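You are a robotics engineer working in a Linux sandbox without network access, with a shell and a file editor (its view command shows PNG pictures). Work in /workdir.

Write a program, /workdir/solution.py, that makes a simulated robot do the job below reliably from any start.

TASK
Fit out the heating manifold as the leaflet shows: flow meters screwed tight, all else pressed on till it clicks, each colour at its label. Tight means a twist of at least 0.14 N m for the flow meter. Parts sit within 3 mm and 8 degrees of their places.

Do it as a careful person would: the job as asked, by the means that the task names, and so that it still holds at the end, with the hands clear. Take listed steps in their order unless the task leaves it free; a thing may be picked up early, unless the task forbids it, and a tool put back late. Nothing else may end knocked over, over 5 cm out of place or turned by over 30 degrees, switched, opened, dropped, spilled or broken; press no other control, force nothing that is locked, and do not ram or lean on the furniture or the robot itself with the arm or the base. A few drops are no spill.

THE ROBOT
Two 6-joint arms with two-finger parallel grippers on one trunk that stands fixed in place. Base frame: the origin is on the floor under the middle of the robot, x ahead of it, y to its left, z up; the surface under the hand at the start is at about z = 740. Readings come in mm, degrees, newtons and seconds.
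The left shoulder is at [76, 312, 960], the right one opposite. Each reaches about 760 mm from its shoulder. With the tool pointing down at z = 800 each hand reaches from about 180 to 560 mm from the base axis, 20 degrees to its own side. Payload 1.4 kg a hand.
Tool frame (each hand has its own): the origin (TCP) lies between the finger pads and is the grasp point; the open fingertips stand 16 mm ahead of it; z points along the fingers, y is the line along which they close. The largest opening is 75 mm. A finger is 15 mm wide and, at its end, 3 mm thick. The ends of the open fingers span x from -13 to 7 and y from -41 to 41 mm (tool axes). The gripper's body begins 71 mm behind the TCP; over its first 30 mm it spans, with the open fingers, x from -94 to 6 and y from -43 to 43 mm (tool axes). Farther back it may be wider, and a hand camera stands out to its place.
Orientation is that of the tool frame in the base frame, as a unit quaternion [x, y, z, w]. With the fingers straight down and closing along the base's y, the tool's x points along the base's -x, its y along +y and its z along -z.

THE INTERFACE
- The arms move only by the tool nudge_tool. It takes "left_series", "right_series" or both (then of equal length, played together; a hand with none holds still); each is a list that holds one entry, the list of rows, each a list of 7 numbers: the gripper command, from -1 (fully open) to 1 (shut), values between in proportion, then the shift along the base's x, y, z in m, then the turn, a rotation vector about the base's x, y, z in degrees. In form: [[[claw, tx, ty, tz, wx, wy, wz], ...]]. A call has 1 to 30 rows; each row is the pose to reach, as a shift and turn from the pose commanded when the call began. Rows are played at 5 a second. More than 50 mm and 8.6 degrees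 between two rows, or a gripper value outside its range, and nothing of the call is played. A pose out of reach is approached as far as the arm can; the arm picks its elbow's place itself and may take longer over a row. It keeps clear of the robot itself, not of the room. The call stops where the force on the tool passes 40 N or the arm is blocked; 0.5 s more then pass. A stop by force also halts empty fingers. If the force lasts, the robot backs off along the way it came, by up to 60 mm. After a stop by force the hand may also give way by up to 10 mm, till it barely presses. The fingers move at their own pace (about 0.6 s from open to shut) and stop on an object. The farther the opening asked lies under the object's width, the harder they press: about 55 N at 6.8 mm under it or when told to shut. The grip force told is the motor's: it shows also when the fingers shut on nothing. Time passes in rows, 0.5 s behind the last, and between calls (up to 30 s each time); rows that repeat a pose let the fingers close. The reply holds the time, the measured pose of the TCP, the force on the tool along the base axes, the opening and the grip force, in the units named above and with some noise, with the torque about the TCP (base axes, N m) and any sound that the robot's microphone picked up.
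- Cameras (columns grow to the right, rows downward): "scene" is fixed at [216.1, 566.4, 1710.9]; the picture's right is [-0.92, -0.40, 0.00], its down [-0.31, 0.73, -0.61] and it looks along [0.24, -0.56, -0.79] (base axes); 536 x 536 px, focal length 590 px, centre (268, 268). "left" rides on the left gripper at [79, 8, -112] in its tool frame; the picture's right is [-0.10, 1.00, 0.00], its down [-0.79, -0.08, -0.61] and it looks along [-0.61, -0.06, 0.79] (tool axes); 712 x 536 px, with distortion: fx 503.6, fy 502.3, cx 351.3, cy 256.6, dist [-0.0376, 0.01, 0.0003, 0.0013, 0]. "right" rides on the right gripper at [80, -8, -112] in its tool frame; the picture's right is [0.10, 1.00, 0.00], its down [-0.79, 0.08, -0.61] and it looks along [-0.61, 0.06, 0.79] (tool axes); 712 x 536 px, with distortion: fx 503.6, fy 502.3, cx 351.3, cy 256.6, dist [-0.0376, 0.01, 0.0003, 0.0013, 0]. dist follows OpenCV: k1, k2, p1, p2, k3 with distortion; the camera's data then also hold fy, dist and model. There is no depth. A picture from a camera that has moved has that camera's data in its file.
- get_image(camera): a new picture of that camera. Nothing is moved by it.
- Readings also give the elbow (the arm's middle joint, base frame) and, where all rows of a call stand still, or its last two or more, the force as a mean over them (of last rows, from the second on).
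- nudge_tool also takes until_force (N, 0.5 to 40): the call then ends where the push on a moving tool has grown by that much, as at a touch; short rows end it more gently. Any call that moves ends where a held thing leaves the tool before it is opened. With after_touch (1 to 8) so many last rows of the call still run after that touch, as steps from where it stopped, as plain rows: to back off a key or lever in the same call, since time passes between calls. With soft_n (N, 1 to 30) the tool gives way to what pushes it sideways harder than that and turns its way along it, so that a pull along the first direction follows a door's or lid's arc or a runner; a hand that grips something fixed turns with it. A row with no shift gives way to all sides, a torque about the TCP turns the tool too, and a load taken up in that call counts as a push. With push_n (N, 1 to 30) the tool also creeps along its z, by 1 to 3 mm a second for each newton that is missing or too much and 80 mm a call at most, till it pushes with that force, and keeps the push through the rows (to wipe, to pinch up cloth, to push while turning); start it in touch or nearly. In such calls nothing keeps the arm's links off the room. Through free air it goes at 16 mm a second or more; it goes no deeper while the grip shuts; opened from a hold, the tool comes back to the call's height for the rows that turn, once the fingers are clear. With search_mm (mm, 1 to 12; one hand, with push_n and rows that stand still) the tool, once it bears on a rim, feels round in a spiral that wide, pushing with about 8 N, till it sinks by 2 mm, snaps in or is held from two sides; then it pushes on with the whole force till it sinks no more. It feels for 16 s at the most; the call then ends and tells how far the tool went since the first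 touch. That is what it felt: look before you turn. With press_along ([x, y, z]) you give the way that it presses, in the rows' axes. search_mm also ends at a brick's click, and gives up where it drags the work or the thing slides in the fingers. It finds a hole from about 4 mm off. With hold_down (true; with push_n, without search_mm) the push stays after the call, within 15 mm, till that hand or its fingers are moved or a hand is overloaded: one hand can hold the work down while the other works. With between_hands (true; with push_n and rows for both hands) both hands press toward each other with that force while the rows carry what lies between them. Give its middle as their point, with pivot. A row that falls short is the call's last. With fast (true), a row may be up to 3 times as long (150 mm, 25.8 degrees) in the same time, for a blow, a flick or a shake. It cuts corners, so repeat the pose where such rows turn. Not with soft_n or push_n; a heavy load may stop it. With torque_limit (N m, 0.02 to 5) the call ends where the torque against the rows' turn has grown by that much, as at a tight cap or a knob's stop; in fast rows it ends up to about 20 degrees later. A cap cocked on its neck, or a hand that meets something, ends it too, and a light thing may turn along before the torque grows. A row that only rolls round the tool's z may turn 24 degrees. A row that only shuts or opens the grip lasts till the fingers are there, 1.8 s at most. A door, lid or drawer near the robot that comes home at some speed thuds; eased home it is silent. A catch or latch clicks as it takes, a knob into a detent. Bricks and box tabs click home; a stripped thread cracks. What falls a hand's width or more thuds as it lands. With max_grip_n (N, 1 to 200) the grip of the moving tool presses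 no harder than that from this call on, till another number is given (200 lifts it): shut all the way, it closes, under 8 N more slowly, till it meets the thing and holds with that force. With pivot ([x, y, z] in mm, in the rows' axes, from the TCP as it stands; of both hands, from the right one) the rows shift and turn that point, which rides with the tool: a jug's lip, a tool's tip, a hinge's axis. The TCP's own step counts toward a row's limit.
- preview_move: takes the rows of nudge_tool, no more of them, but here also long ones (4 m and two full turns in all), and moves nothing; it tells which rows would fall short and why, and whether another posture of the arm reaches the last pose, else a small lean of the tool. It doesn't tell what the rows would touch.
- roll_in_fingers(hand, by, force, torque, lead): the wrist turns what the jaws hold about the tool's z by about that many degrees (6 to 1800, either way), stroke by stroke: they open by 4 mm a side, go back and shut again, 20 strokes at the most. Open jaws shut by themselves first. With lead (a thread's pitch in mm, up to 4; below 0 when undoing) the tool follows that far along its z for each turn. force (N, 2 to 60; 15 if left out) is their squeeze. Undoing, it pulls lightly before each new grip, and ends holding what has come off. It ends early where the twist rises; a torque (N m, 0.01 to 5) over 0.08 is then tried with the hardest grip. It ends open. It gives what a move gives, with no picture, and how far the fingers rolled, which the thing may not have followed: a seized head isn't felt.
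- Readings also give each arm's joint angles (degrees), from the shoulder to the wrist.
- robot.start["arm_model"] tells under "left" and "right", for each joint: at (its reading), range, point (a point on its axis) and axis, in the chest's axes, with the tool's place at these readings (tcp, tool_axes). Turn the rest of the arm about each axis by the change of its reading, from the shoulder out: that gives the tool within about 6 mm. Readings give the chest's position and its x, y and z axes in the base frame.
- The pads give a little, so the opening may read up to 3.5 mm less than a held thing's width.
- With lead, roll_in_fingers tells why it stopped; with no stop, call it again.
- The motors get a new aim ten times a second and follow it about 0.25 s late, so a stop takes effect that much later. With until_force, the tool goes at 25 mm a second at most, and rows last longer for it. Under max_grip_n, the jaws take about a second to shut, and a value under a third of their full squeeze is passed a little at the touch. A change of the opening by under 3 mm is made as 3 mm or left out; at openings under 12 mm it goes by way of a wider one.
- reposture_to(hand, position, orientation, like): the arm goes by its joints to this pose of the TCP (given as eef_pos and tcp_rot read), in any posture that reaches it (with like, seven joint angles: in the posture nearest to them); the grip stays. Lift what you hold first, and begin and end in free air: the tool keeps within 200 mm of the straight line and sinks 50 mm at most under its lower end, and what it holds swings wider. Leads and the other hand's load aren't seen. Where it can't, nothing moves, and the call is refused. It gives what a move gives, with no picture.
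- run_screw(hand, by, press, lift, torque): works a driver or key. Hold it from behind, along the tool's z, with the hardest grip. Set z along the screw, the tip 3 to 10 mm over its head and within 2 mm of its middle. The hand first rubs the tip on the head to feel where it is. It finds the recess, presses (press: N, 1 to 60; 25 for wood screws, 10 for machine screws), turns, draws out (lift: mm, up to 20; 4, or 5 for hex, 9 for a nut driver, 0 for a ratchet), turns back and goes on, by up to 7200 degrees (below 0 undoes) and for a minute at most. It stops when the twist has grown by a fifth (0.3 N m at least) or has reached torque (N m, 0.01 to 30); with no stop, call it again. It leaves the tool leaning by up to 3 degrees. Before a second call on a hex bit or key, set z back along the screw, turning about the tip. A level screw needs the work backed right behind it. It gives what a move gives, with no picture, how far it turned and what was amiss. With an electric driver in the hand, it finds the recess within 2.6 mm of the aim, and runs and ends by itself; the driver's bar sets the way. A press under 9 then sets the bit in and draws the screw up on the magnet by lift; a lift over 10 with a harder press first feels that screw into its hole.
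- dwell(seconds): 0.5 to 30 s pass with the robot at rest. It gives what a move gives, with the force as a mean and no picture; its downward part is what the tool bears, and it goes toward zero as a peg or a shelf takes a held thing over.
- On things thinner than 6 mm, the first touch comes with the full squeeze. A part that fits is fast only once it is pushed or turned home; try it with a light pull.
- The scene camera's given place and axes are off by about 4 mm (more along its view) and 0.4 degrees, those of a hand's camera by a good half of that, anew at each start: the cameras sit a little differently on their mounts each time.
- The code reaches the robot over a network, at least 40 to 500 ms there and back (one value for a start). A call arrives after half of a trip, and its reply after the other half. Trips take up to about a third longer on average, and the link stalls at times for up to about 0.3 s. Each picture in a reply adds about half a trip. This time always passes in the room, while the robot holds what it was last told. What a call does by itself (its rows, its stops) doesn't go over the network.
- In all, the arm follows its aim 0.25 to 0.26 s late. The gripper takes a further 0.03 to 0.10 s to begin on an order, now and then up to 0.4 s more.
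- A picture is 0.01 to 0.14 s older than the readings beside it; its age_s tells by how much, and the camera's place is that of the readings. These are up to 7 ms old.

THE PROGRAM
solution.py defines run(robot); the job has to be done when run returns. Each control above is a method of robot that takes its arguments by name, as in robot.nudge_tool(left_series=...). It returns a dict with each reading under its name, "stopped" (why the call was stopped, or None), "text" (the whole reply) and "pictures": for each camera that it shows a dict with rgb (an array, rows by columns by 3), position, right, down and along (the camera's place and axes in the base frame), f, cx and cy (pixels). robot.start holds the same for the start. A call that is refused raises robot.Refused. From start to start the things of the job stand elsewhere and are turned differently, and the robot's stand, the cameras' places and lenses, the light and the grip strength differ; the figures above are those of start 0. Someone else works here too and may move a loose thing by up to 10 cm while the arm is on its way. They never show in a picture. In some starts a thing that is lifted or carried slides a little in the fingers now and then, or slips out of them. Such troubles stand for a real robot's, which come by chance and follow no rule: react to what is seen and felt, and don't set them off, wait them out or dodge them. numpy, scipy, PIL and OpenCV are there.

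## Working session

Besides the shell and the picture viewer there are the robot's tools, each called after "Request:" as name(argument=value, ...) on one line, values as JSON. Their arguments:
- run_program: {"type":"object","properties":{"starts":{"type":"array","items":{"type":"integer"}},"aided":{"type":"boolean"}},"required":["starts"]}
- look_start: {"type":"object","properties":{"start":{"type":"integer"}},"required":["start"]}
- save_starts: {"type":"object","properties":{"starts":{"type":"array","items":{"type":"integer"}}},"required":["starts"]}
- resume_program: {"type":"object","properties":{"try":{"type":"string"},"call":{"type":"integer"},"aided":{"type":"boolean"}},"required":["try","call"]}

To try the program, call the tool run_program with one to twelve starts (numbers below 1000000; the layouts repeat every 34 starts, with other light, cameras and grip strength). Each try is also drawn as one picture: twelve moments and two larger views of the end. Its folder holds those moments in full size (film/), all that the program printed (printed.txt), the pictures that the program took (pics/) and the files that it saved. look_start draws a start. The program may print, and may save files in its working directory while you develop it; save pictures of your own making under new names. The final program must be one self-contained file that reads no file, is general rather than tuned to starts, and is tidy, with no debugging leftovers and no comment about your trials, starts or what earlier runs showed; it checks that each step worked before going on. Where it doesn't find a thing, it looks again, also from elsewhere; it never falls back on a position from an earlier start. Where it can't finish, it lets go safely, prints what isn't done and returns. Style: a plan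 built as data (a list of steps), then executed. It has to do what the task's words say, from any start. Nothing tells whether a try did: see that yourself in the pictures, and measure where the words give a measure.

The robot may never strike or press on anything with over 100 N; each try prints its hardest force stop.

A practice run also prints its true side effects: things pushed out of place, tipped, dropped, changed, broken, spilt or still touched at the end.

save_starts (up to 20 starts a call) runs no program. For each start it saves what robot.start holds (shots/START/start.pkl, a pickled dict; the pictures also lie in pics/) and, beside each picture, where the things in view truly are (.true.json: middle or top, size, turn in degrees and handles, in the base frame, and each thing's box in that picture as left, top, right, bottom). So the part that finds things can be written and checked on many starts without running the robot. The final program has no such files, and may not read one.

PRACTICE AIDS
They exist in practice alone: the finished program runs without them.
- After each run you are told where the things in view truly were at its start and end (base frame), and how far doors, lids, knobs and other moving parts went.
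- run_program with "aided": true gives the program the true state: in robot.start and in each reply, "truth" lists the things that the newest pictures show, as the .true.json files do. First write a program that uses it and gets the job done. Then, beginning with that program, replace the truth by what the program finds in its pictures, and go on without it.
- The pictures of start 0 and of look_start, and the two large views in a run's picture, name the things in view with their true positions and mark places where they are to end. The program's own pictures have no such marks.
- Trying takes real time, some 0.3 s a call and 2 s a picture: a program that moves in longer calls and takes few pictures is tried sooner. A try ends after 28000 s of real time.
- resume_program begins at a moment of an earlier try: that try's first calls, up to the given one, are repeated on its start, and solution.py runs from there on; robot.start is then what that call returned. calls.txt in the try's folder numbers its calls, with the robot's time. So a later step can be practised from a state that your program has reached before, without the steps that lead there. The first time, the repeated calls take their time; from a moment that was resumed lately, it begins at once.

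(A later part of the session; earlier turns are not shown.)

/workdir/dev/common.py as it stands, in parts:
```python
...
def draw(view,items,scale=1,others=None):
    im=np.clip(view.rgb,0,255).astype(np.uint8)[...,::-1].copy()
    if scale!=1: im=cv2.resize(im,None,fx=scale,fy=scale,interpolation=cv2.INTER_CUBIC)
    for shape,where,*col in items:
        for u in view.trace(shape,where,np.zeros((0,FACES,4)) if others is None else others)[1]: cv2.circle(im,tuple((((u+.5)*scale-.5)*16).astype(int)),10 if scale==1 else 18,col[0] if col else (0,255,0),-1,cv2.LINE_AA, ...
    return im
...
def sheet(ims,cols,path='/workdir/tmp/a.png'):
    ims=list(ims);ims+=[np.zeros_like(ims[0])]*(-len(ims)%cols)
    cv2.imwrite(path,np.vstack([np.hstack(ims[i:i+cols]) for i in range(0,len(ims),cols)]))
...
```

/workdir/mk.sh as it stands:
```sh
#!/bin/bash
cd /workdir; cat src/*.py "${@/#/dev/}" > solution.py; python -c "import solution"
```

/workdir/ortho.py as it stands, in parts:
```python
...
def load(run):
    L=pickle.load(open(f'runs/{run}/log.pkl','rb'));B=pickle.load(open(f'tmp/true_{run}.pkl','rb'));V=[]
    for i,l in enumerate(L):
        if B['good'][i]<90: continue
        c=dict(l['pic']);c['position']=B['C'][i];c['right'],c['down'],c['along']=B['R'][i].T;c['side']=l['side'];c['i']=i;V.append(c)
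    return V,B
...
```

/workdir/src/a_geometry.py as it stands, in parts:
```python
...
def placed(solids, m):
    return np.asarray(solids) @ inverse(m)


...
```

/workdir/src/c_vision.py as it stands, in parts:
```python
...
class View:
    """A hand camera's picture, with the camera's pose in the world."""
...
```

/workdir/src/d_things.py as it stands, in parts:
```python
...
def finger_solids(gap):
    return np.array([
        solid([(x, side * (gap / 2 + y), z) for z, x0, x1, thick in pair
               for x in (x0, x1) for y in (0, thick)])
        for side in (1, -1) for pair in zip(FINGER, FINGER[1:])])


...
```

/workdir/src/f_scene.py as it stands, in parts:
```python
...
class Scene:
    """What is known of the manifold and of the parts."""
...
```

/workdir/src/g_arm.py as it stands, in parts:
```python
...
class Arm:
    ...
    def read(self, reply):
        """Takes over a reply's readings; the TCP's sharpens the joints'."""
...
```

```bash
cd /workdir && cat src/g_arm.py src/h_planning.py src/i_worker.py dev/hooks.py dev/exp3.py
```

```text
# ------------------------------------------------------------------ an arm

class Arm:
    """Drives one soft arm by its true joint angles, the "links"."""

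    # The aim has to lead each joint by this many degrees to make it move.
    FRICTION = np.array([0.45, 1.45, 0.95, 0.88, 0.72, 0.62])
    SLOP = np.array([0.08, 0.14, 0.3, 0.16, 0.11, 0.1])   # of where it stops
    PARKED = np.array([-36.0, 5, 94, 78, 90, -20])

    def __init__(self, robot, side):
        self.robot, self.side = robot, side
        self.chain = Chain(side)
        self.calibration = Calibration(self.chain)
        self.friction, self.sag = self.FRICTION.copy(), np.zeros(6)
        self.opening = WIDEST
        self.held = self.in_hand = None     # a part, and its pose in the tool
        self.sounds = ""
        self.read(robot.start)
        self.aim = self.q

    def read(self, reply):
        """Takes over a reply's readings; the TCP's sharpens the joints'."""
        q = np.delete(np.array(reply[f"{self.side}_joint angles"], float), 2)
        slopes = self.chain.jacobian(q)[:3]
        miss = reply[f"{self.side}_eef_pos"] - self.chain.tool(q)[:3, 3]
        self.q = q + slopes.T @ np.linalg.solve(slopes @ slopes.T + 8 * np.eye(3), miss)
        self.gap = float(reply[f"{self.side}_finger_gap"])
        self.reply = reply

    @property
    def links(self):
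        return self.q + self.calibration.errors(self.q, self.q - self.aim)

    @property
    def tool(self):
        return self.tool_at(self.links)

    def tool_at(self, links):
        return self.calibration.base @ self.chain.tool(links)

    def links_for(self, tool):
        return self.chain.joints(inverse(self.calibration.base) @ tool)

    def bearing(self, point):
        """The yaw of the line from the shoulder to a point."""
        x, y, _ = point - apply(self.calibration.base, self.chain.root)
        return np.degrees(np.arctan2(y, x))

    def slopes(self, links, point=(0, 0, 0)):
        turn = np.kron(np.eye(2), self.calibration.base[:3, :3])
        return turn @ self.chain.jacobian(links, point)

    def lag_under(self, links, load, point):
        """How far the joints yield to a force and a torque on the tool."""
        load = np.r_[load, np.zeros(6 - len(load))]
        torques = self.slopes(links, point).T @ (load * np.repeat([0.18 / np.pi, 1], 3))
        return torques / Chain.STIFFNESS

    def aim_for(self, links, way=0, load=(), point=(0, 0, 0)):
        """The aim that brings the joints there, as they move that way and
        the point of the tool bears that load."""
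        lag = self.lag_under(links, load, point) if len(load) else np.zeros(6)
        q = links - self.calibration.values[:6]
        q = links - self.calibration.errors(q, lag)
        return q - lag + self.sag + self.friction * way

    def play(self, aims, **options):
        """Plays joint aims as rows; tells why the robot stopped, if it did."""
        rows, last = [], self.aim
        for aim in np.clip(aims, Chain.LOW + 1, Chain.HIGH - 1):
            step = step_between(self.chain.tool(last), self.chain.tool(aim))
            count = int(max(np.linalg.norm(step[:3]) / 36, np.linalg.norm(step[3:]) / 7,
                            abs(aim - last).max() / 7)) + 1
            rows += list(np.linspace(last, aim, count + 1)[1:])
            last = aim
        self.sounds = ""
        claw = 1 - 2 * self.opening / WIDEST
        for first in range(0, len(rows), 30):
            start, batch = self.chain.tool(self.aim), rows[first:first + 30]
            steps = [step_between(start, self.chain.tool(aim)) for aim in batch]
            series = [[[claw, *(s[:3] / 1000), *s[3:]] for s in steps]]
            self.read(self.robot.nudge_tool(**{f"{self.side}_series": series}, **options))
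            self.sounds += self.reply["text"].lower()
            self.aim = batch[-1]
            if self.reply["stopped"]:
                self.aim = self.q
                return self.reply["stopped"]
        return None

    def aims_along(self, path, loads=None, point=(0, 0, 0)):
        ways = np.clip(np.diff([self.links, *path], axis=0) / 0.08, -1, 1)
        loads = [()] * len(path) if loads is None else loads
        return [self.aim_for(*row, point) for row in zip(path, ways, loads)]

    def follow(self, path, rest=1):
        """Moves through free air, and learns the joints' friction from it."""
        trail = np.array([self.links, *path])
        aims = self.aims_along(path)
        stopped = self.play(aims + aims[-1:] * rest)
        if stopped:
            raise Trouble(f"the {self.side} arm was stopped: {stopped}")
        way = np.sign(trail[-1] - trail[-2])
        sliding = (abs(trail[-1] - trail[-2]) > 0.1) & (way * (trail[-1] - trail[-4:][0]) > 0.8)
        miss = np.clip(trail[-1] - self.links, -1, 1) * sliding
        self.sag += 0.3 * miss
        self.friction = np.clip(self.friction + 0.2 * miss * way,
                                0.6 * self.FRICTION, 1.6 * self.FRICTION)

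    def straight(self, start, end, pitch=12.0):
        """The joint path along a straight line of tool poses."""
        step = step_between(start, end)
        count = int(max(np.linalg.norm(step[:3]), 3 * np.linalg.norm(step[3:])) / pitch) + 1
        path = [self.links_for(moved(start, step * k / count)) for k in range(1, count + 1)]
        if any(links is None for links in path):
            raise Trouble(f"the {self.side} arm cannot reach that far")
        return path

    def slide(self, tool, pitch=12.0):
        self.follow(self.straight(self.tool, tool, pitch))

    def settle(self, tool, within, point=(0, 0, 0), tries=5):
        """Nudges the joints that help most till the tool's point is in place."""
        weights = np.array([1, 1, 0.5, 0.6, 0.6, 0.4])
        extra, last_way = np.zeros(6), np.zeros(6)
        for _ in range(tries):
            links = self.links
            miss = weights * step_between(self.tool @ pose(point), tool @ pose(point))
            if np.linalg.norm(miss) < within:
                break
            slopes = weights[:, None] * self.slopes(links, point)
            options = []
            for used in itertools.product((0, 1), repeat=6):
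                some = slopes * used
                move = np.linalg.solve(some.T @ some + 0.05 * np.eye(6), some.T @ miss)
                options.append((((miss - some @ move)**2).sum()
                                + ((some * self.SLOP)**2).sum() / 2, tuple(move)))
            move = np.array(min(options)[1])
            way = np.sign(move)
            if not way.any():
                break
            extra *= way == last_way
            if self.play([self.aim_for(links + move, way) + extra] * 2):
                raise Trouble(f"the {self.side} arm was stopped")
            extra, last_way = extra + 0.8 * (links + move - self.links) * abs(way), way

    def set_fingers(self, opening, **options):
        self.opening = min(opening, WIDEST)
        self.play([self.aim] * 2, **options)

    def cloud(self, opening=None):
        points = hand_cloud(round(max(self.opening, self.gap) if opening is None else opening))
        if self.held:
            points = np.vstack([points, apply(self.in_hand, self.held.kind.cloud)])
        return points

    def look(self):
        picture = self.robot.get_image(camera=self.side)["pictures"][self.side]
        told = pose(picture["position"],
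                    np.c_[picture["right"], picture["down"], picture["along"]])
        self.sight = (self.q, self.calibration.terms(self.q, self.q - self.aim),
                      inverse(self.chain.tool(self.q)) @ told)
        return View(picture, self.calibration.camera(*self.sight)[0],
                    placed(finger_solids(self.gap), self.tool))


# ---------------------------------------------------------------- planning

AIRWAY = TABLE + 78     # above any loose part, also one that has been moved


def room(arm, tools, obstacles, opening=None):
    """The least room that the hand has at any of these tool poses."""
    cloud = arm.cloud(opening)
    return min(clearance(obstacles, apply(tool, cloud)) for tool in tools)


def route(arm, goal, obstacles):
    """A joint path to a tool pose: up, across with room to spare, and down."""
    start, cloud = arm.tool, arm.cloud()
    for margin, level in itertools.product((18, 8), AIRWAY + np.array([0, 35, 70, 100, 130])):
        ups = [raised(tool, max(0, level + 4 - apply(tool, cloud)[:, 2].min()))
               for tool in (start, goal)]
        try:
            rise, fall = arm.straight(start, ups[0], 20), arm.straight(ups[1], goal, 15)
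        except Trouble:
            continue
        first, last = rise[-1], arm.links_for(ups[1])
        if last is None:
            continue
        far = np.linalg.norm(step_between(*ups)[:3])
        count = int(max(far / 28, abs(last - first).max() / 5)) + 1
        across = list(np.linspace(first, last, count + 1)[1:])
        tools = [arm.tool_at(links) for links in across]
        ends = room(arm, ups, obstacles)
        if (min(apply(tool, cloud)[:, 2].min() for tool in tools) > AIRWAY - 8
                and min(ends, room(arm, tools, obstacles)) > margin):
            return (rise * (ups[0][2, 3] > start[2, 3]) + across
                    + fall * (ups[1][2, 3] > goal[2, 3]))
    raise Trouble(f"the {arm.side} arm finds no free way")


def viewpoint(arm, target, swing, lean, far, obstacles):
    """A tool pose from which the camera has the target ahead of the fingers."""
    sight = np.array([79.0, 0, -113]) + far * spin(1, -21)[:, 2]
    for share, more, back in itertools.product((1, 0.5, 0), (0, 8, -8, 16, 24), (0, 40, 90)):
        axes = hand_axes(arm.bearing(target) + share * swing, lean + more)
        tool = pose(target - axes @ (sight + back * spin(1, -21)[:, 2]), axes)
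        links = arm.links_for(tool)
        if (links is not None and arm.chain.slack(links) > 8
                and apply(tool, arm.cloud())[:, 2].min() > AIRWAY + 10
                and room(arm, [tool], obstacles) > 25):
            return tool
    return None


@dataclass
class Hold:
    """One arm's way of holding a part: the same at the pick and at the place."""
    arm: Arm
    grip: Grip
    lean: float

    def tool(self, where, yaw):
        grip, axes = self.grip, hand_axes(yaw, self.lean)
        droop = -min(axes[2] @ (x, 0, 17 - grip.pad) for x in (-5, 6.5))
        point = where[:3, 3] + max(grip.height, grip.lowest + droop) * UP
        return pose(point - grip.pad * axes[:, 2], axes)

    def worth(self, where, yaw, obstacles, play):
        """How well the hand gets to a part there, its fingers that much wider."""
        arm, tool = self.arm, self.tool(where, yaw)
        links = arm.links_for(tool)
        if links is None or arm.chain.slack(links) < 6:
            return -np.inf
        tools = [tool, raised(tool, 20), raised(tool, 45), backed(tool, 25), backed(tool, 60)]
        cloud = hand_cloud(round(self.grip.width + play))
        if (any(arm.links_for(t) is None for t in tools[1:])
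                or apply(tool, cloud[cloud[:, 2] < -55])[:, 2].min() < TABLE + 8):
            return -np.inf
        free = np.inf
        for t in tools:
            free = min(free, clearance(obstacles, apply(t, cloud)))
            if free < 1:
                return -np.inf
        return (2 * min(free - 6, 0) + 0.4 * min(arm.chain.slack(links) - 22, 0)
                - 0.04 * abs(wrap(yaw - arm.bearing(where[:3, 3]))))


def backed(tool, by):
    return shifted(tool, -by * tool[:3, 2])


@dataclass
class Carry:
    """A part's way from where it stands to another place, in one hand."""
    hold: Hold
    pick_yaw: float
    place_yaw: float
    place: np.ndarray
    worth: float


PICK_PLAY, PLACE_PLAY = 14.0, 7.0


def best_carry(arms, kind, start, end, obstacles, steepest):
    """The best way for one hand to bring a part from start to end, or None."""
    best = None
    for arm, grip in itertools.product(arms, kind.grips):
        ahead = [arm.bearing(where[:3, 3]) for where in (start, end)]
        if grip.turns:
            picks = [yaw_of(start) + turn for turn in grip.turns]
            places = [yaw_of(end) + turn for turn in grip.turns]
        else:
            picks, places = (yaw + np.arange(-64, 65, 8) for yaw in ahead)
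        for lean in range(10, int(steepest) + 1, 4):
            if best and best.worth > -0.25 * lean:
                break
            hold = Hold(arm, grip, lean)
            if not all(any(arm.links_for(hold.tool(where, yaw)) is not None for yaw in yaws)
                       for where, yaws in ((start, picks), (end, places))):
                continue
            pick = max((hold.worth(start, yaw, obstacles, PICK_PLAY), yaw) for yaw in picks)
            if pick[0] == -np.inf:
                continue
            place = max((hold.worth(end, yaw, obstacles, PLACE_PLAY), yaw) for yaw in places)
            worth = pick[0] + place[0] - 0.25 * lean
            if worth > (best.worth if best else -np.inf):
                best = Carry(hold, pick[1], place[1], end, worth)
    return best


# -------------------------------------------------------------- the worker

class Worker:
    """Both arms, with what they know of the scene."""

    # Views of the manifold: target x and y, swing off the bearing, lean, range.
    CALIBRATION_VIEWS = [(0, 70, 10, 22, 320), (0, 60, 45, 12, 290), (0, 100, -35, 15, 280),
                         (-10, 0, 0, 8, 300), (20, -40, 20, 38, 260), (0, 150, 40, 32, 260),
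                         (-30, 20, -25, 36, 240)]

    def __init__(self, robot):
        self.robot = robot
        self.scene = Scene()
        self.arms = self.left, self.right = Arm(robot, "left"), Arm(robot, "right")
        self.out = set(self.arms)       # the arms that are not parked

    def park(self, arm):
        if arm in self.out:
            arm.follow(route(arm, arm.tool_at(Arm.PARKED), self.scene.obstacles(arm.held)))
            self.out.remove(arm)

    def travel(self, arm, tool):
        for other in self.arms:
            if other is not arm:
                self.park(other)
        self.out.add(arm)
        arm.follow(route(arm, tool, self.scene.obstacles(arm.held)))

    def look_at(self, arm, target, swing, lean, far):
        tool = viewpoint(arm, np.array(target, float), swing, lean, far,
                         self.scene.obstacles(arm.held))
        if tool is None:
            return None
        self.travel(arm, tool)
        return arm.look()

    def register(self, arm, view):
        """Learns from the manifold in the view, and tells where it seems to be."""
        fit = self.scene.find_manifold(view, arm.calibration.doubt(*arm.sight))
        if fit is None:
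            return None
        camera = inverse(fit.pose) @ view.pose
        arm.calibration.learn(*arm.sight, camera, fit.information)
        view.move_to(arm.calibration.camera(*arm.sight)[0])
        return view.pose @ inverse(camera)

    def calibrate(self, arm):
        hand = arm.chain.sense[0] * -1
        pending = [(x, hand * y + 30 * (hand < 0), hand * swing, lean, far)
                   for x, y, swing, lean, far in self.CALIBRATION_VIEWS] * 2
        for x, y, *view in pending:
            view = self.look_at(arm, (x, y, FLOW_TOP), *view)
            manifold = view and self.register(arm, view)
            if manifold is not None:
                self.scene.read_labels(view, manifold)
            if len(arm.calibration.sights) >= len(self.CALIBRATION_VIEWS):
                return
        if len(arm.calibration.sights) < 4:
            raise Trouble(f"the {arm.side} camera does not find the manifold")

# ======================= DEV =======================
import pickle,time,traceback,sys
np.set_printoptions(precision=1,suppress=True,linewidth=200,floatmode='fixed')
DEVLOG=open('dev.txt','w');VIEWS=[];NCALL=[0]
def say(*a):
    print(f'[{NCALL[0]}]',*[round(float(x),2) if isinstance(x,(float,np.floating)) else x for x in a],file=DEVLOG,flush=True)
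class Spy:
    def __init__(s,r): s.r=r;s.start=r.start;s.Refused=r.Refused
    def __getattr__(s,n):
        def f(**k):
            r=getattr(s.r,n)(**k);NCALL[0]+=1
            odd=[l for l in r.get('text','').split('\n') if l and not l.startswith(('time','left_','right_','chest','left joints','right joints'))]
            if odd and n!='get_image': say('   >>',' / '.join(odd)[:400])
            if 'pictures' in r and n=='get_image': s.pic=r['pictures'][k['camera']]
            return r
        return f
_look=Arm.look
def look(s):
    v=_look(s);p=dict(s.robot.pic);p['rgb']=cv2.imencode('.jpg',p['rgb'],[1,96,cv2.IMWRITE_JPEG_SAMPLING_FACTOR,cv2.IMWRITE_JPEG_SAMPLING_FACTOR_444])[1]
    v.rec=dict(call=NCALL[0],pic=p,side=s.side,pose=v.pose,gap=s.gap,tool=s.tool,fits=[],parts=[(q.kind.name,q.colour,q.pose.copy(),q.state) for q in WORKER[0].scene.parts],held=s.held and (s.held.kind.name,s.in_hand.copy()));VIEWS.append(v.rec);return v
Arm.look=look
_mv=View.move_to
def mv(s,c):
    s.rec['tool']=c@inverse(s.pose)@s.rec['tool'];_mv(s,c);s.rec['pose']=c
View.move_to=mv
_reg=Worker.register
def reg(s,arm,view):
    c=view.pose;m=_reg(s,arm,view);view.rec['manifold']=m
    say('view',len(VIEWS)-1,arm.side,'manifold',None if m is None else step_between(c,inverse(m)@view.pose));return m
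Worker.register=reg
WORKER=[None];_init=Worker.__init__
def init(s,r): WORKER[0]=s;_init(s,r)
Worker.__init__=init
def guarded(f):
    def run(robot):
        t=time.time()
        try: f(Spy(robot))
        except BaseException: say(traceback.format_exc());print(traceback.format_exc()[-900:])
        finally: say('real time',time.time()-t,'cpu',time.process_time());pickle.dump(VIEWS,open('views.pkl','wb'))
    return run

def main(robot):
    w=Worker(robot)
    for arm in w.arms:
        if arm is w.right: arm.calibration.root[:3,3]=apply(w.left.calibration.base,arm.chain.root)
        w.calibrate(arm);say(arm.calibration.values,arm.friction*10,arm.sag*10,w.scene.rooms)
        for x,y,sw in ([(-130,380,0),(-20,370,0),(90,370,0)] if arm is w.left else [(-170,-170,0),(-150,-350,0),(-20,-340,0),(110,-330,0),(140,-200,35)]):
            v=w.look_at(arm,(x,y,TABLE+20),sw,14,340)
            if v: say('view',len(VIEWS)-1,[(str(p),p.pose[:3,3].round().tolist(),round(float(p.clearness),2)) for p in w.scene.take_stock(v)])
    for p in w.scene.parts: say(p,p.pose[:3,3],yaw_of(p.pose),p.clearness)
    arm=w.right;rng=np.random.default_rng(0)
    for k in range(8):
        t=pose((-50+100*(k%2),rng.uniform(-130,30),915),hand_axes(25+rng.uniform(-15,15),25+10*(k%2)));w.travel(arm,raised(t,20));arm.slide(t,7);o=[]
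        for i in range(5):
            o.append(step_between(arm.tool,t)[:3]);n=NCALL[0];arm.settle(t,.7,tries=i+1 if 0 else 1) if 0 else None
            break
        pl=arm.play
        def play(a,**kw): r=pl(a,**kw);o.append(step_between(arm.tool,t)[:3]);return r
        arm.play=play;arm.settle(t,.7,tries=7);del arm.play;say('settle',*o)
    w.park(arm)
run=guarded(main)
```

```bash
cd /workdir && python - <<'E'
s=open('src/h_planning.py').read()
s=s.replace("""            return (rise * (ups[0][2, 3] > start[2, 3]) + across
                    + fall * (ups[1][2, 3] > goal[2, 3]))""","""            return ((rise if ups[0][2, 3] > start[2, 3] else []) + across
                    + (fall if ups[1][2, 3] > goal[2, 3] else []))""")
open('src/h_planning.py','w').write(s)
E
./mk.sh hooks.py exp3.py; cat dev/common.py; ls shots/0 runs | head -60
```

```text
import sys,os,json,glob,pickle
sys.path.insert(0,'/workdir')
for f in sorted(glob.glob('/workdir/src/*.py')): exec(compile(open(f).read(),f,'exec'))
np.set_printoptions(precision=2,suppress=True,linewidth=190,floatmode='fixed')
def things(s):
    T={}
    for f in glob.glob(f'/workdir/shots/{s}/pics/*.true.json'):
        for t in json.load(open(f))['things']: T[(t['name'],*t['centre'])]=t
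    T=list(T.values())
    M=sorted([t for t in T if t['name']=='flow meter'],key=lambda t:t['centre'][0])
    if len(M)==4:
        T=[t for t in T if t['name']!='air vent']
        for m in M[2:]: T.append(dict(name='air vent',centre=list(np.array(m['centre'])+spin(2,m['yaw'])@[-61,0,-2]),yaw=m['yaw'],foot_top_z=[747,804]))
    return T
def draw(view,items,scale=1,others=None):
    im=np.clip(view.rgb,0,255).astype(np.uint8)[...,::-1].copy()
    if scale!=1: im=cv2.resize(im,None,fx=scale,fy=scale,interpolation=cv2.INTER_CUBIC)
    for shape,where,*col in items:
        for u in view.trace(shape,where,np.zeros((0,FACES,4)) if others is None else others)[1]: cv2.circle(im,tuple((((u+.5)*scale-.5)*16).astype(int)),10 if scale==1 else 18,col[0] if col else (0,255,0),-1,cv2.LINE_AA,4)
    return im
def crop(view,items,centre,half=42,size=300,others=None):
    u=view.project(np.array([centre],float))[0];h=half*503/np.linalg.norm(centre-view.eye);s=size/2/h
    A=np.array([[-s,0,size/2+s*u[0]],[0,-s,size/2+s*u[1]]])
    im=cv2.warpAffine(np.clip(view.rgb,0,255).astype(np.uint8)[...,::-1].copy(),A,(size,size),flags=cv2.INTER_CUBIC)
    for shape,where,*col in items:
        for p in view.trace(shape,where,np.zeros((0,FACES,4)) if others is None else others)[1]: cv2.circle(im,tuple(((A[:,:2]@p+A[:,2])*16).astype(int)),14,col[0] if col else (0,255,0),-1,cv2.LINE_AA,4)
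    return im
def sheet(ims,cols,path='/workdir/tmp/a.png'):
    ims=list(ims);ims+=[np.zeros_like(ims[0])]*(-len(ims)%cols)
    cv2.imwrite(path,np.vstack([np.hstack(ims[i:i+cols]) for i in range(0,len(ims),cols)]))
def true_views(s):
    L=pickle.load(open(f'/workdir/runs/005_start{s}/log.pkl','rb'));B=pickle.load(open(f'/workdir/tmp/true_005_start{s}.pkl','rb'))
    for i,l in enumerate(L):
        if B['good'][i]<90: continue
        side=l['side'];p=l['pic'];C=pose(B['C'][i],B['R'][i]);mount=inverse(Chain(side).tool(np.delete(l['r'][side+'_joint angles'],2)))@pose(p['position'],np.c_[p['right'],p['down'],p['along']])
        yield i,l,C,placed(finger_solids(75),C@inverse(mount))
NOTHING=np.zeros((0,FACES,4))
KIND={'flow meter':METER,'lock collar':COLLAR,'valve head':HEAD,'pipe thermometer':GAUGE,'wing handle':HANDLE,'air vent':VENT}
M0S={0:pose((534.6,-77.3,0)),1:pose((533.8,-79,0)),3:pose((535,-77,0))}
def calibrated_views(s):
    """views of dataset s in the world of my own calibration; also the world->base transform guess"""
    f=f'/workdir/tmp/calviews{s}.pkl';D=list(true_views(s))
    if not os.path.exists(f):
        sc=Scene();out={}
        for side,order in(('left',[28,26,25,18,10,30,24,35,4,23,16]),('right',[56,57,55,64,67,80,81,53,79,58,62])):
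            cal=Calibration(Chain(side));c=cal.chain;R={}
            for i,l,C,F in D:
                if l['side']!=side: continue
                p=l['pic'];q=np.delete(l['r'][side+'_joint angles'],2);R[i]=(q,cal.terms(q,q-l['cmd']),inverse(c.tool(q))@pose(p['position'],np.c_[p['right'],p['down'],p['along']])),p
            for i in order:
                if i not in R: continue
                rd,p=R[i];cam=cal.camera(*rd)[0];v=View(p,cam,placed(finger_solids(75),cam@inverse(rd[2])));fit=sc.find_manifold(v,cal.doubt(*rd))
                if fit is None: print('lost',s,i);continue
                cal.learn(*rd,inverse(fit.pose)@cam,fit.information);sc.read_labels(v,fit.pose)
            for i,(rd,p) in R.items(): out[i]=(cal.camera(*rd)[0],rd[2])
        print(sc.rooms,[{k:round(float(x),1) for k,x in v.items()} for v in sc.votes]);pickle.dump(out,open(f,'wb'))
    out=pickle.load(open(f,'rb'))
    for i,l,C,F in D: yield i,View(l['pic'],out[i][0],placed(finger_solids(75),out[i][0]@inverse(out[i][1])))
runs:
002_start1
004_start0
005_start0
005_start1
005_start3
006_start0
007_start0
007_start3
008_start0
009_start0
009_start31

shots/0:
pics
start.pkl
```

Request:
run_program(starts=[0,31])

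```text
start 0: the program ran to its end; ended at 163 s after 101 calls; force stops 0; side effects: none; picture: runs/010_start0/film.png
truly, at the start (base frame, mm): flow meter middle [422.0, 259.0, 777.0], turned -80.0 degrees; flow meter middle [483.0, 270.0, 777.0], turned -80.0 degrees; flow meter middle [544.0, 280.0, 777.0], turned -80.0 degrees; flow meter middle [606.0, 291.0, 777.0], turned -80.0 degrees; lock collar middle [400.0, -180.0, 750.0], turned -90.0 degrees; lock collar middle [424.0, -331.0, 750.0], turned -72.0 degrees; lock collar middle [683.0, -230.0, 750.0], turned -86.0 degrees; lock collar middle [538.0, -306.0, 750.0], turned -100.0 degrees; valve head middle [583.0, -385.0, 766.0], turned -91.0 degrees; valve head middle [334.0, -349.0, 766.0], turned -51.0 degrees; valve head middle [752.0, -348.0, 766.0], turned -75.0 degrees; valve head middle [515.0, -382.0, 766.0], turned -92.0 degrees; pipe thermometer middle [412.0, 319.0, 759.0], turned -80.0 degrees; pipe thermometer middle [473.0, 329.0, 759.0], turned -80.0 degrees; wing handle middle [464.0, -430.0, 752.0], turned -82.0 degrees; wing handle middle [513.0, -481.0, 752.0], turned -79.0 degrees
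truly, at the end (base frame, mm): flow meter middle [422.0, 259.0, 777.0], turned -80.0 degrees; flow meter middle [483.0, 270.0, 777.0], turned -80.0 degrees; flow meter middle [544.0, 280.0, 777.0], turned -80.0 degrees; flow meter middle [606.0, 291.0, 777.0], turned -80.0 degrees; lock collar middle [400.0, -180.0, 750.0], turned -90.0 degrees; lock collar middle [424.0, -331.0, 750.0], turned -72.0 degrees; lock collar middle [683.0, -230.0, 750.0], turned -86.0 degrees; lock collar middle [538.0, -306.0, 750.0], turned -100.0 degrees; valve head middle [583.0, -385.0, 766.0], turned -91.0 degrees; valve head middle [334.0, -349.0, 766.0], turned -51.0 degrees; valve head middle [752.0, -348.0, 766.0], turned -75.0 degrees; valve head middle [515.0, -382.0, 766.0], turned -92.0 degrees; pipe thermometer middle [412.0, 319.0, 759.0], turned -80.0 degrees; pipe thermometer middle [473.0, 329.0, 759.0], turned -80.0 degrees; wing handle middle [464.0, -430.0, 752.0], turned -82.0 degrees; wing handle middle [513.0, -481.0, 752.0], turned -79.0 degrees

start 31: the program ran to its end; ended at 154 s after 91 calls; force stops 0; side effects: none; picture: runs/010_start31/film.png
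truly, at the start (base frame, mm): flow meter middle [355.0, 133.0, 777.0], turned -85.0 degrees; flow meter middle [417.0, 138.0, 777.0], turned -85.0 degrees; flow meter middle [478.0, 144.0, 777.0], turned -85.0 degrees; flow meter middle [540.0, 149.0, 777.0], turned -85.0 degrees; lock collar middle [343.0, -288.0, 750.0], turned -103.0 degrees; lock collar middle [477.0, -381.0, 750.0], turned -90.0 degrees; lock collar middle [536.0, -406.0, 750.0], turned -118.0 degrees; lock collar middle [633.0, -388.0, 750.0], turned -91.0 degrees; valve head middle [701.0, -412.0, 766.0], turned -121.0 degrees; valve head middle [359.0, -459.0, 766.0], turned -120.0 degrees; valve head middle [628.0, -484.0, 766.0], turned -73.0 degrees; valve head middle [462.0, -470.0, 766.0], turned -109.0 degrees; pipe thermometer middle [350.0, 192.0, 759.0], turned -85.0 degrees; pipe thermometer middle [411.0, 198.0, 759.0], turned -85.0 degrees; wing handle middle [457.0, -603.0, 752.0], turned -86.0 degrees; wing handle middle [585.0, -591.0, 752.0], turned -117.0 degrees
truly, at the end (base frame, mm): flow meter middle [355.0, 133.0, 777.0], turned -85.0 degrees; flow meter middle [417.0, 138.0, 777.0], turned -85.0 degrees; flow meter middle [478.0, 144.0, 777.0], turned -85.0 degrees; flow meter middle [540.0, 149.0, 777.0], turned -85.0 degrees; lock collar middle [343.0, -288.0, 750.0], turned -103.0 degrees; lock collar middle [477.0, -381.0, 750.0], turned -90.0 degrees; lock collar middle [536.0, -406.0, 750.0], turned -118.0 degrees; lock collar middle [633.0, -388.0, 750.0], turned -91.0 degrees; valve head middle [701.0, -412.0, 766.0], turned -121.0 degrees; valve head middle [359.0, -459.0, 766.0], turned -120.0 degrees; valve head middle [628.0, -484.0, 766.0],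 turned -73.0 degrees; valve head middle [462.0, -470.0, 766.0], turned -109.0 degrees; pipe thermometer middle [350.0, 192.0, 759.0], turned -85.0 degrees; pipe thermometer middle [411.0, 198.0, 759.0], turned -85.0 degrees; wing handle middle [457.0, -603.0, 752.0], turned -86.0 degrees; wing handle middle [585.0, -591.0, 752.0], turned -117.0 degrees
```

```bash
cd /workdir && cut -c1-420 runs/010_start0/dev.txt; echo; cut -c1-420 runs/010_start31/dev.txt
```

```text
[3] view 0 left manifold [ 3.5  5.7  0.3  1.7  2.3 -2.3]
[5] view 1 left manifold [ 1.3 -0.3  1.3  0.3  0.4 -0.0]
[7] view 2 left manifold [-2.0 -1.6  0.3 -0.1 -0.3 -0.1]
[9] view 3 left manifold [-0.6 -0.3 -0.2  0.1  0.0 -0.1]
[11] view 4 left manifold [-0.0  0.1 -0.5  0.1 -0.0 -0.1]
[13] view 5 left manifold [-0.2 -0.6  0.6 -0.1  0.0 -0.1]
[15] view 6 left manifold [ 0.2 -0.3 -0.1  0.0 -0.0 -0.1]
[15] [-0.0  0.2 -0.0  2.5 -1.1 -2.6  0.0  0.0  0.0  0.3  0.3  0.3  0.2  0.0 -0.0  0.0  0.1  0.0  4.6 -3.6 -4.0 -0.1 -0.3  0.3 -1.0 -0.6  0.3 -0.1  0.2  0.1] [ 4.1 15.2 10.5  9.8  9.3  9.8] [-0.2 -0.9 -2.3  0.3  0.2 -0.6] ['green', 'yellow', 'purple', 'orange']
[17] view 7 [('red thermometer', [-123.0, 396.0, 747.0], 0.72), ('flow meter', [-114.0, 337.0, 747.0], 0.63), ('flow meter', [-53.0, 347.0, 747.0], 0.61), ('flow meter', [7.0, 358.0, 747.0], 0.46), ('air vent', [-2.0, 417.0, 747.0], 0.44), ('air vent', [60.0, 427.0, 746.0], 0.39), ('flow meter', [68.0, 368.0, 747.0], 0.3)]
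[19] view 8 [('blue thermometer', [-62.0, 407.0, 746.0], 0.82), ('flow meter', [-53.0, 348.0, 747.0], 0.73), ('flow meter', [7.0, 358.0, 747.0], 0.69), ('flow meter', [68.0, 368.0, 747.0], 0.59), ('air vent', [-1.0, 417.0, 746.0], 0.54), ('air vent', [59.0, 427.0, 747.0], 0.4)]
[21] view 9 [('flow meter', [69.0, 367.0, 748.0], 0.69), ('air vent', [60.0, 427.0, 746.0], 0.65)]
[24] view 10 right manifold [-10.5   3.0   2.3  -1.8  -1.8   2.1]
[26] view 11 right manifold [ 1.2 -3.3  0.1  0.0  0.3 -0.1]
[28] view 12 right manifold [-0.9  0.9 -1.9 -0.0  0.2 -0.0]
[30] view 13 right manifold [-0.8  0.3  0.4 -0.2 -0.0  0.0]
[32] view 14 right manifold [-0.8 -0.8  0.2 -0.0 -0.0  0.1]
[34] view 15 right manifold [ 0.4 -0.4  0.0  0.1 -0.0 -0.1]
[36] view 16 right manifold [ 0.3  0.5 -0.2  0.0  0.1  0.1]
[36] [  0.0   0.6   0.1  -1.1   1.2  -2.4   0.0   0.0   0.0   0.3   0.3   0.3   0.2   0.0   0.0   0.0   0.1   0.0 -17.5   5.1   3.6  -0.0  -0.7   0.1  -2.9   0.6   1.3   0.0  -0.1  -0.0] [ 4.4 12.1  9.0 10.9  8.5  9.9] [ 0.2 -0.3 -1.0  0.5  1.0 -0.2] ['green', 'yellow', 'purple', 'orange']
[38] view 17 [('lock collar', [-135.0, -102.0, 740.0], 0.69), ('lock collar', [-111.0, -253.0, 741.0], 0.62), ('lock collar', [2.0, -228.0, 740.0], 0.42)]
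[40] view 18 [('lock collar', [-112.0, -254.0, 740.0], 0.72), ('lock collar', [-0.0, -228.0, 741.0], 0.45), ('orange valve head', [-21.0, -304.0, 741.0], 0.31)]
[42] view 19 [('lock collar', [2.0, -228.0, 740.0], 0.72), ('orange valve head', [-22.0, -304.0, 742.0], 0.66), ('green valve head', [47.0, -308.0, 741.0], 0.45), ('lock collar', [144.0, -154.0, 742.0], 0.45), ('red wing handle', [-75.0, -353.0, 740.0], 0.3), ('purple valve head', [214.0, -271.0, 741.0], 0.25)]
[44] view 20 [('lock collar', [146.0, -153.0, 739.0], 0.65), ('purple valve head', [214.0, -272.0, 741.0], 0.42)]
[46] view 21 [('lock collar', [148.0, -153.0, 739.0], 0.68), ('purple valve head', [215.0, -272.0, 741.0], 0.48)]
[46] red thermometer [-123.4  396.0  746.9] 0.0 0.72
[46] flow meter [-114.0  336.8  747.1] 0.0 0.63
[46] flow meter [-53.1 347.6 747.3] 0.0 0.73
[46] flow meter [  7.5 357.9 747.3] 0.0 0.69
[46] air vent [ -1.2 417.0 746.4] 0.0 0.54
[46] air vent [ 60.1 426.6 746.1] 0.0 0.65
[46] flow meter [ 68.6 367.5 747.5] 0.0 0.69
[46] blue thermometer [-62.2 406.7 746.2] 0.0 0.82
[46] lock collar [-135.3 -102.3  740.4] 0.0 0.69
[46] lock collar [-112.2 -253.6  740.2] 0.0 0.72
[46] lock collar [   2.1 -228.0  740.0] 0.0 0.72
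[46] orange valve head [ -21.6 -304.0  742.1] 0.0 0.66
[46] green valve head [  46.9 -307.6  740.8] 0.0 0.45
[46] lock collar [ 147.6 -153.1  738.7] 0.0 0.68
[46] red wing handle [ -74.6 -353.4  740.5] 15.45 0.3
[46] purple valve head [ 215.4 -272.2  740.6] 0.0 0.48
[55] settle [0.6 1.7 2.8] [-0.2  0.0  1.3] [-0.4 -0.8 -0.5] [ 0.6  0.9 -0.4] [ 0.5 -0.8 -0.5] [-0.3  0.7 -0.8] [ 0.7 -1.0 -0.7] [-0.3  0.8 -0.5]
[60] settle [-0.1  1.7  1.0] [ 0.1 -1.2  1.1] [-0.7  2.1  1.0] [-0.2 -0.1  0.8]
[64] settle [ 0.7 -0.6  1.0] [-1.0  1.2  1.0] [-0.4 -0.3  0.3]
[73] settle [1.3 1.3 4.3] [ 1.3 -0.6  4.1] [0.4 1.4 3.6] [-1.8 -1.6 -3.7] [1.5 2.9 3.8] [1.6 1.4 3.1] [ 0.6 -0.4  2.6] [-0.2  1.1  0.2]
[78] settle [0.6 0.7 2.5] [0.4 0.4 2.6] [0.2 0.0 1.9] [ 0.1 -0.4  0.7]
[87] settle [-0.0  1.3  3.5] [-0.3 -0.4  3.7] [0.0 1.7 3.3] [0.7 0.2 2.7] [ 0.9 -1.1 -2.3] [-1.0 -0.8 -0.7] [2.1 0.3 3.0] [-2.0 -0.7  1.1]
[95] settle [-0.6 -0.5 -0.1] [1.5 1.9 1.0] [-1.0 -1.5  0.1] [1.5 1.4 0.7] [0.6 0.2 0.5] [-1.3 -1.0 -0.1] [-0.5 -0.0  0.1]
[100] settle [1.0 0.6 4.9] [-0.7 -0.7  4.0] [1.1 0.8 1.8] [ 0.2 -0.0  0.3]
[101] real time 90.37 cpu 10.17

[3] view 0 left manifold [-0.0 96.1 -1.6  2.8  0.1 -0.2]
[5] view 1 left manifold [-1.0  2.9  0.6  0.0 -0.4 -0.1]
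[7] view 2 left manifold [-2.5  0.2 -1.2  0.0  0.1  0.0]
[9] view 3 left manifold [-0.4  0.1 -0.2 -0.0  0.1 -0.1]
[11] view 4 left manifold [-0.1  0.1  0.6  0.0  0.0 -0.0]
[13] view 5 left manifold [-0.2  0.2  0.7 -0.0  0.0 -0.0]
[15] view 6 left manifold [-0.1 -0.1 -0.2  0.0 -0.0  0.0]
[15] [ 0.0  0.1  0.1  2.1  1.8 -0.3  0.0  0.0  0.0  0.3  0.3  0.3  0.2  0.0  0.0 -0.0  0.1  0.0  3.8 95.9 -4.2  0.0 -0.4 -0.6 -2.8 -1.1  1.3 -0.0 -0.3  0.1] [ 3.7 16.0  9.9  7.9 10.2  9.9] [-0.6  0.6 -5.4  2.7  0.1  1.2] ['green', 'yellow', 'purple', 'orange']
[17] view 7 [('flow meter', [-180.0, 310.0, 748.0], 0.65), ('flow meter', [-119.0, 315.0, 748.0], 0.63), ('red thermometer', [-185.0, 369.0, 747.0], 0.61), ('flow meter', [-57.0, 321.0, 747.0], 0.56), ('air vent', [-62.0, 380.0, 747.0], 0.44), ('flow meter', [4.0, 326.0, 747.0], 0.43), ('air vent', [-1.0, 386.0, 747.0], 0.38)]
[19] view 8 [('flow meter', [-57.0, 321.0, 747.0], 0.63), ('flow meter', [4.0, 326.0, 747.0], 0.57), ('air vent', [-62.0, 380.0, 747.0], 0.56), ('air vent', [-0.0, 386.0, 746.0], 0.54)]
[21] view 9 []
[24] view 10 right manifold [-6.2 -2.8  4.9  0.1 -1.2  2.7]
[26] view 11 right manifold [ 1.9 -0.1  0.1  0.0  0.7 -0.2]
[28] view 12 right manifold [-0.1 -2.2 -0.9  0.4 -0.1 -0.0]
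[30] view 13 right manifold [-0.1  0.1  0.3 -0.1  0.0 -0.1]
[32] view 14 right manifold [-1.3 -0.6  0.3 -0.1  0.0  0.0]
[34] view 15 right manifold [ 0.3  0.4  0.0 -0.0  0.0 -0.0]
[36] view 16 right manifold [ 0.1 -0.4 -0.8  0.1 -0.1  0.0]
[36] [-0.0  0.7  0.4 -1.5 -1.5 -2.9  0.0  0.0  0.0  0.3  0.3  0.3  0.1  0.0  0.0  0.0  0.1  0.0 -7.3  2.9  6.0 -0.1 -0.8 -0.5  1.8  0.3 -1.7  0.1 -0.3 -0.0] [ 5.9 13.2 11.4  9.5  8.4  9.1] [ 0.2 -0.7 -2.4  0.1  0.2 -0.0] ['green', 'yellow', 'purple', 'orange']
[38] view 17 [('lock collar', [-193.0, -111.0, 740.0], 0.75), ('yellow valve head', [-177.0, -282.0, 742.0], 0.59), ('lock collar', [97.0, -211.0, 739.0], 0.59), ('lock collar', [-60.0, -203.0, 741.0], 0.58), ('lock collar', [-2.0, -229.0, 741.0], 0.53), ('purple valve head', [91.0, -307.0, 740.0], 0.22)]
[40] view 18 [('lock collar', [-59.0, -204.0, 740.0], 0.64), ('lock collar', [-0.0, -229.0, 740.0], 0.59), ('lock collar', [98.0, -210.0, 739.0], 0.5), ('orange valve head', [-75.0, -292.0, 742.0], 0.49), ('yellow valve head', [-177.0, -282.0, 742.0], 0.42), ('blue wing handle', [49.0, -414.0, 740.0], 0.24)]
[42] view 19 [('lock collar', [0.0, -229.0, 740.0], 0.7), ('lock collar', [98.0, -210.0, 739.0], 0.6), ('red wing handle', [-78.0, -426.0, 739.0], 0.54), ('purple valve head', [91.0, -307.0, 741.0], 0.43)]
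[44] view 20 [('lock collar', [97.0, -210.0, 740.0], 0.66), ('purple valve head', [92.0, -307.0, 741.0], 0.55), ('blue wing handle', [50.0, -415.0, 740.0], 0.47), ('green valve head', [164.0, -235.0, 740.0], 0.45)]
[46] view 21 [('lock collar', [97.0, -211.0, 740.0], 0.79), ('green valve head', [164.0, -235.0, 740.0], 0.46)]
[46] flow meter [-180.4  310.0  747.6] 0.0 0.65
[46] flow meter [-119.0  315.4  747.5] 0.0 0.63
[46] red thermometer [-185.2  369.5  747.0] 0.0 0.61
[46] flow meter [-57.3 321.0 747.4] 0.0 0.63
[46] air vent [-61.9 380.5 746.7] 0.0 0.56
[46] flow meter [  3.9 326.5 747.4] 0.0 0.57
[46] air vent [ -0.1 385.8 746.2] 0.0 0.54
[46] lock collar [-193.0 -110.8  740.5] 0.0 0.75
[46] yellow valve head [-176.7 -281.9  741.8] 0.0 0.59
[46] lock collar [  96.9 -210.9  739.7] 0.0 0.79
[46] lock collar [ -59.3 -203.5  740.2] 0.0 0.64
[46] lock collar [   0.2 -228.6  740.0] 0.0 0.7
[46] purple valve head [  91.8 -306.7  740.8] 0.0 0.55
[46] orange valve head [ -75.1 -292.3  741.6] 0.0 0.49
[46] blue wing handle [  49.7 -414.5  739.9] 153.41 0.47
[46] red wing handle [ -78.1 -426.5  739.3] 4.09 0.54
[46] green valve head [ 164.5 -235.1  740.1] 0.0 0.46
[48] settle [ 0.1  0.6 -0.2]
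[53] settle [1.0 0.2 0.5] [ 0.5 -0.4  0.5] [-1.0 -0.9 -0.2] [-0.4  0.4  0.0]
[57] settle [0.4 0.3 1.3] [ 0.0 -0.6  1.5] [ 0.3 -0.1  0.9]
[66] settle [ 0.5  1.4 -0.3] [-0.7 -0.3 -0.4] [-0.7 -1.5 -0.5] [-0.9  1.0 -0.2] [1.5 0.8 0.8] [1.5 0.3 0.5] [-2.8 -1.5 -1.4] [-0.6  1.2 -0.5]
[74] settle [-0.8  0.8  1.3] [ 1.4 -0.0  2.0] [ 0.9 -0.1  1.8] [-1.6  0.6 -1.5] [0.8 0.2 1.2] [0.3 0.5 1.3] [-0.3 -0.4 -0.2]
[83] settle [0.1 0.8 0.7] [-0.2 -0.1  1.3] [-0.3  0.1  1.3] [-0.2 -0.5  1.1] [-0.2 -0.5  0.9] [-0.6  1.0  0.7] [-0.0 -0.9  0.9] [-0.3  0.1  0.7]
[86] settle [0.7 0.5 1.9] [ 0.2 -0.0  1.3]
[90] settle [ 1.7 -0.7  0.5] [0.1 0.9 0.2] [-0.4 -0.3 -0.2]
[91] real time 84.93 cpu 10.4
```

View /workdir/runs/010_start0/film.png

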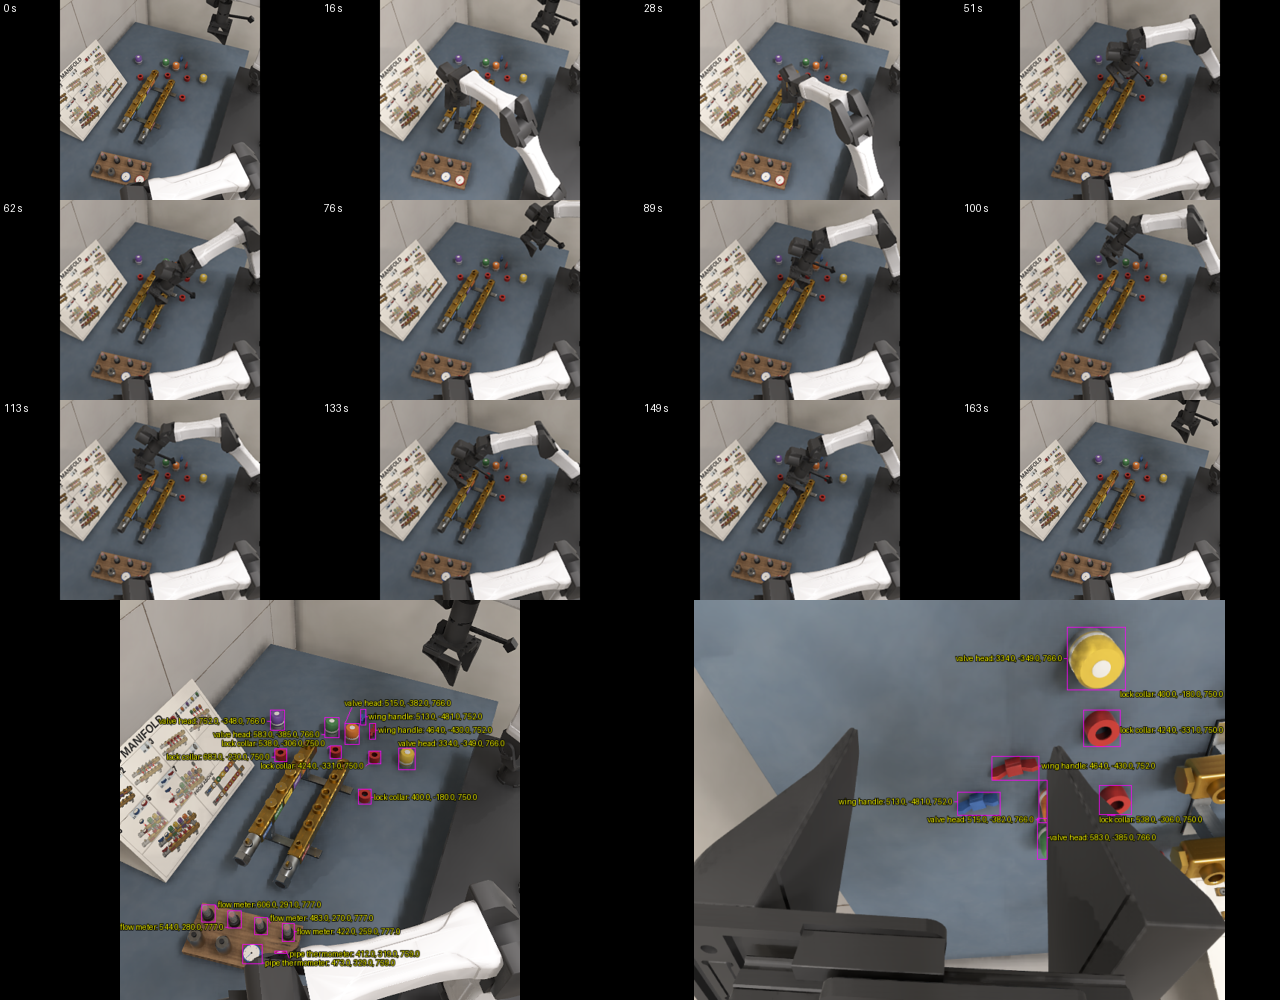

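```bash
cd /workdir && cat >> dev/common.py <<'E'
KINDS={k.name:k for k in Scene.KINDS}
def load_views(run):
    return pickle.load(open(f'/workdir/runs/{run}/views.pkl','rb'))
def view_of(r):
    p=dict(r['pic']);p['rgb']=cv2.imdecode(p['rgb'],1)
    return View(p,r['pose'],placed(finger_solids(r['gap']),r['tool']))
def label(im,t):
    cv2.putText(im,str(t),(4,16),0,.5,(0,0,0),3);cv2.putText(im,str(t),(4,16),0,.5,(255,255,255),1);return im
E
cat > dev/show.py <<'E'
# python dev/show.py run:idx,idx ... [-s scale] [-n]
from common import *
ims=[];scale=.6;plain='-n' in sys.argv
if '-s' in sys.argv: scale=float(sys.argv[sys.argv.index('-s')+1])
for a in sys.argv[1:]:
    if ':' not in a: continue
    run,idx=a.split(':');V=load_views(run)
    for i in map(int,idx.split(',')):
        r=V[i];v=view_of(r);items=[(KINDS[k].shape,p) for k,c,p,s in r['parts'] if s!='held']
        if r['held']: items.append((KINDS[r['held'][0]].shape,r['tool']@r['held'][1],(255,255,0)))
        items+=[(KINDS[k].shape,p,(255,0,255)) for k,p in r['fits']]
        ims.append(label(draw(v,[] if plain else items,scale),f'{run[-7:]} {i}'))
sheet(ims,max(1,int(1500/712/scale)))
E
python dev/show.py 010_start0:17,18,19,20,21 010_start31:7,8,18,21
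```

```text
(no output)
```

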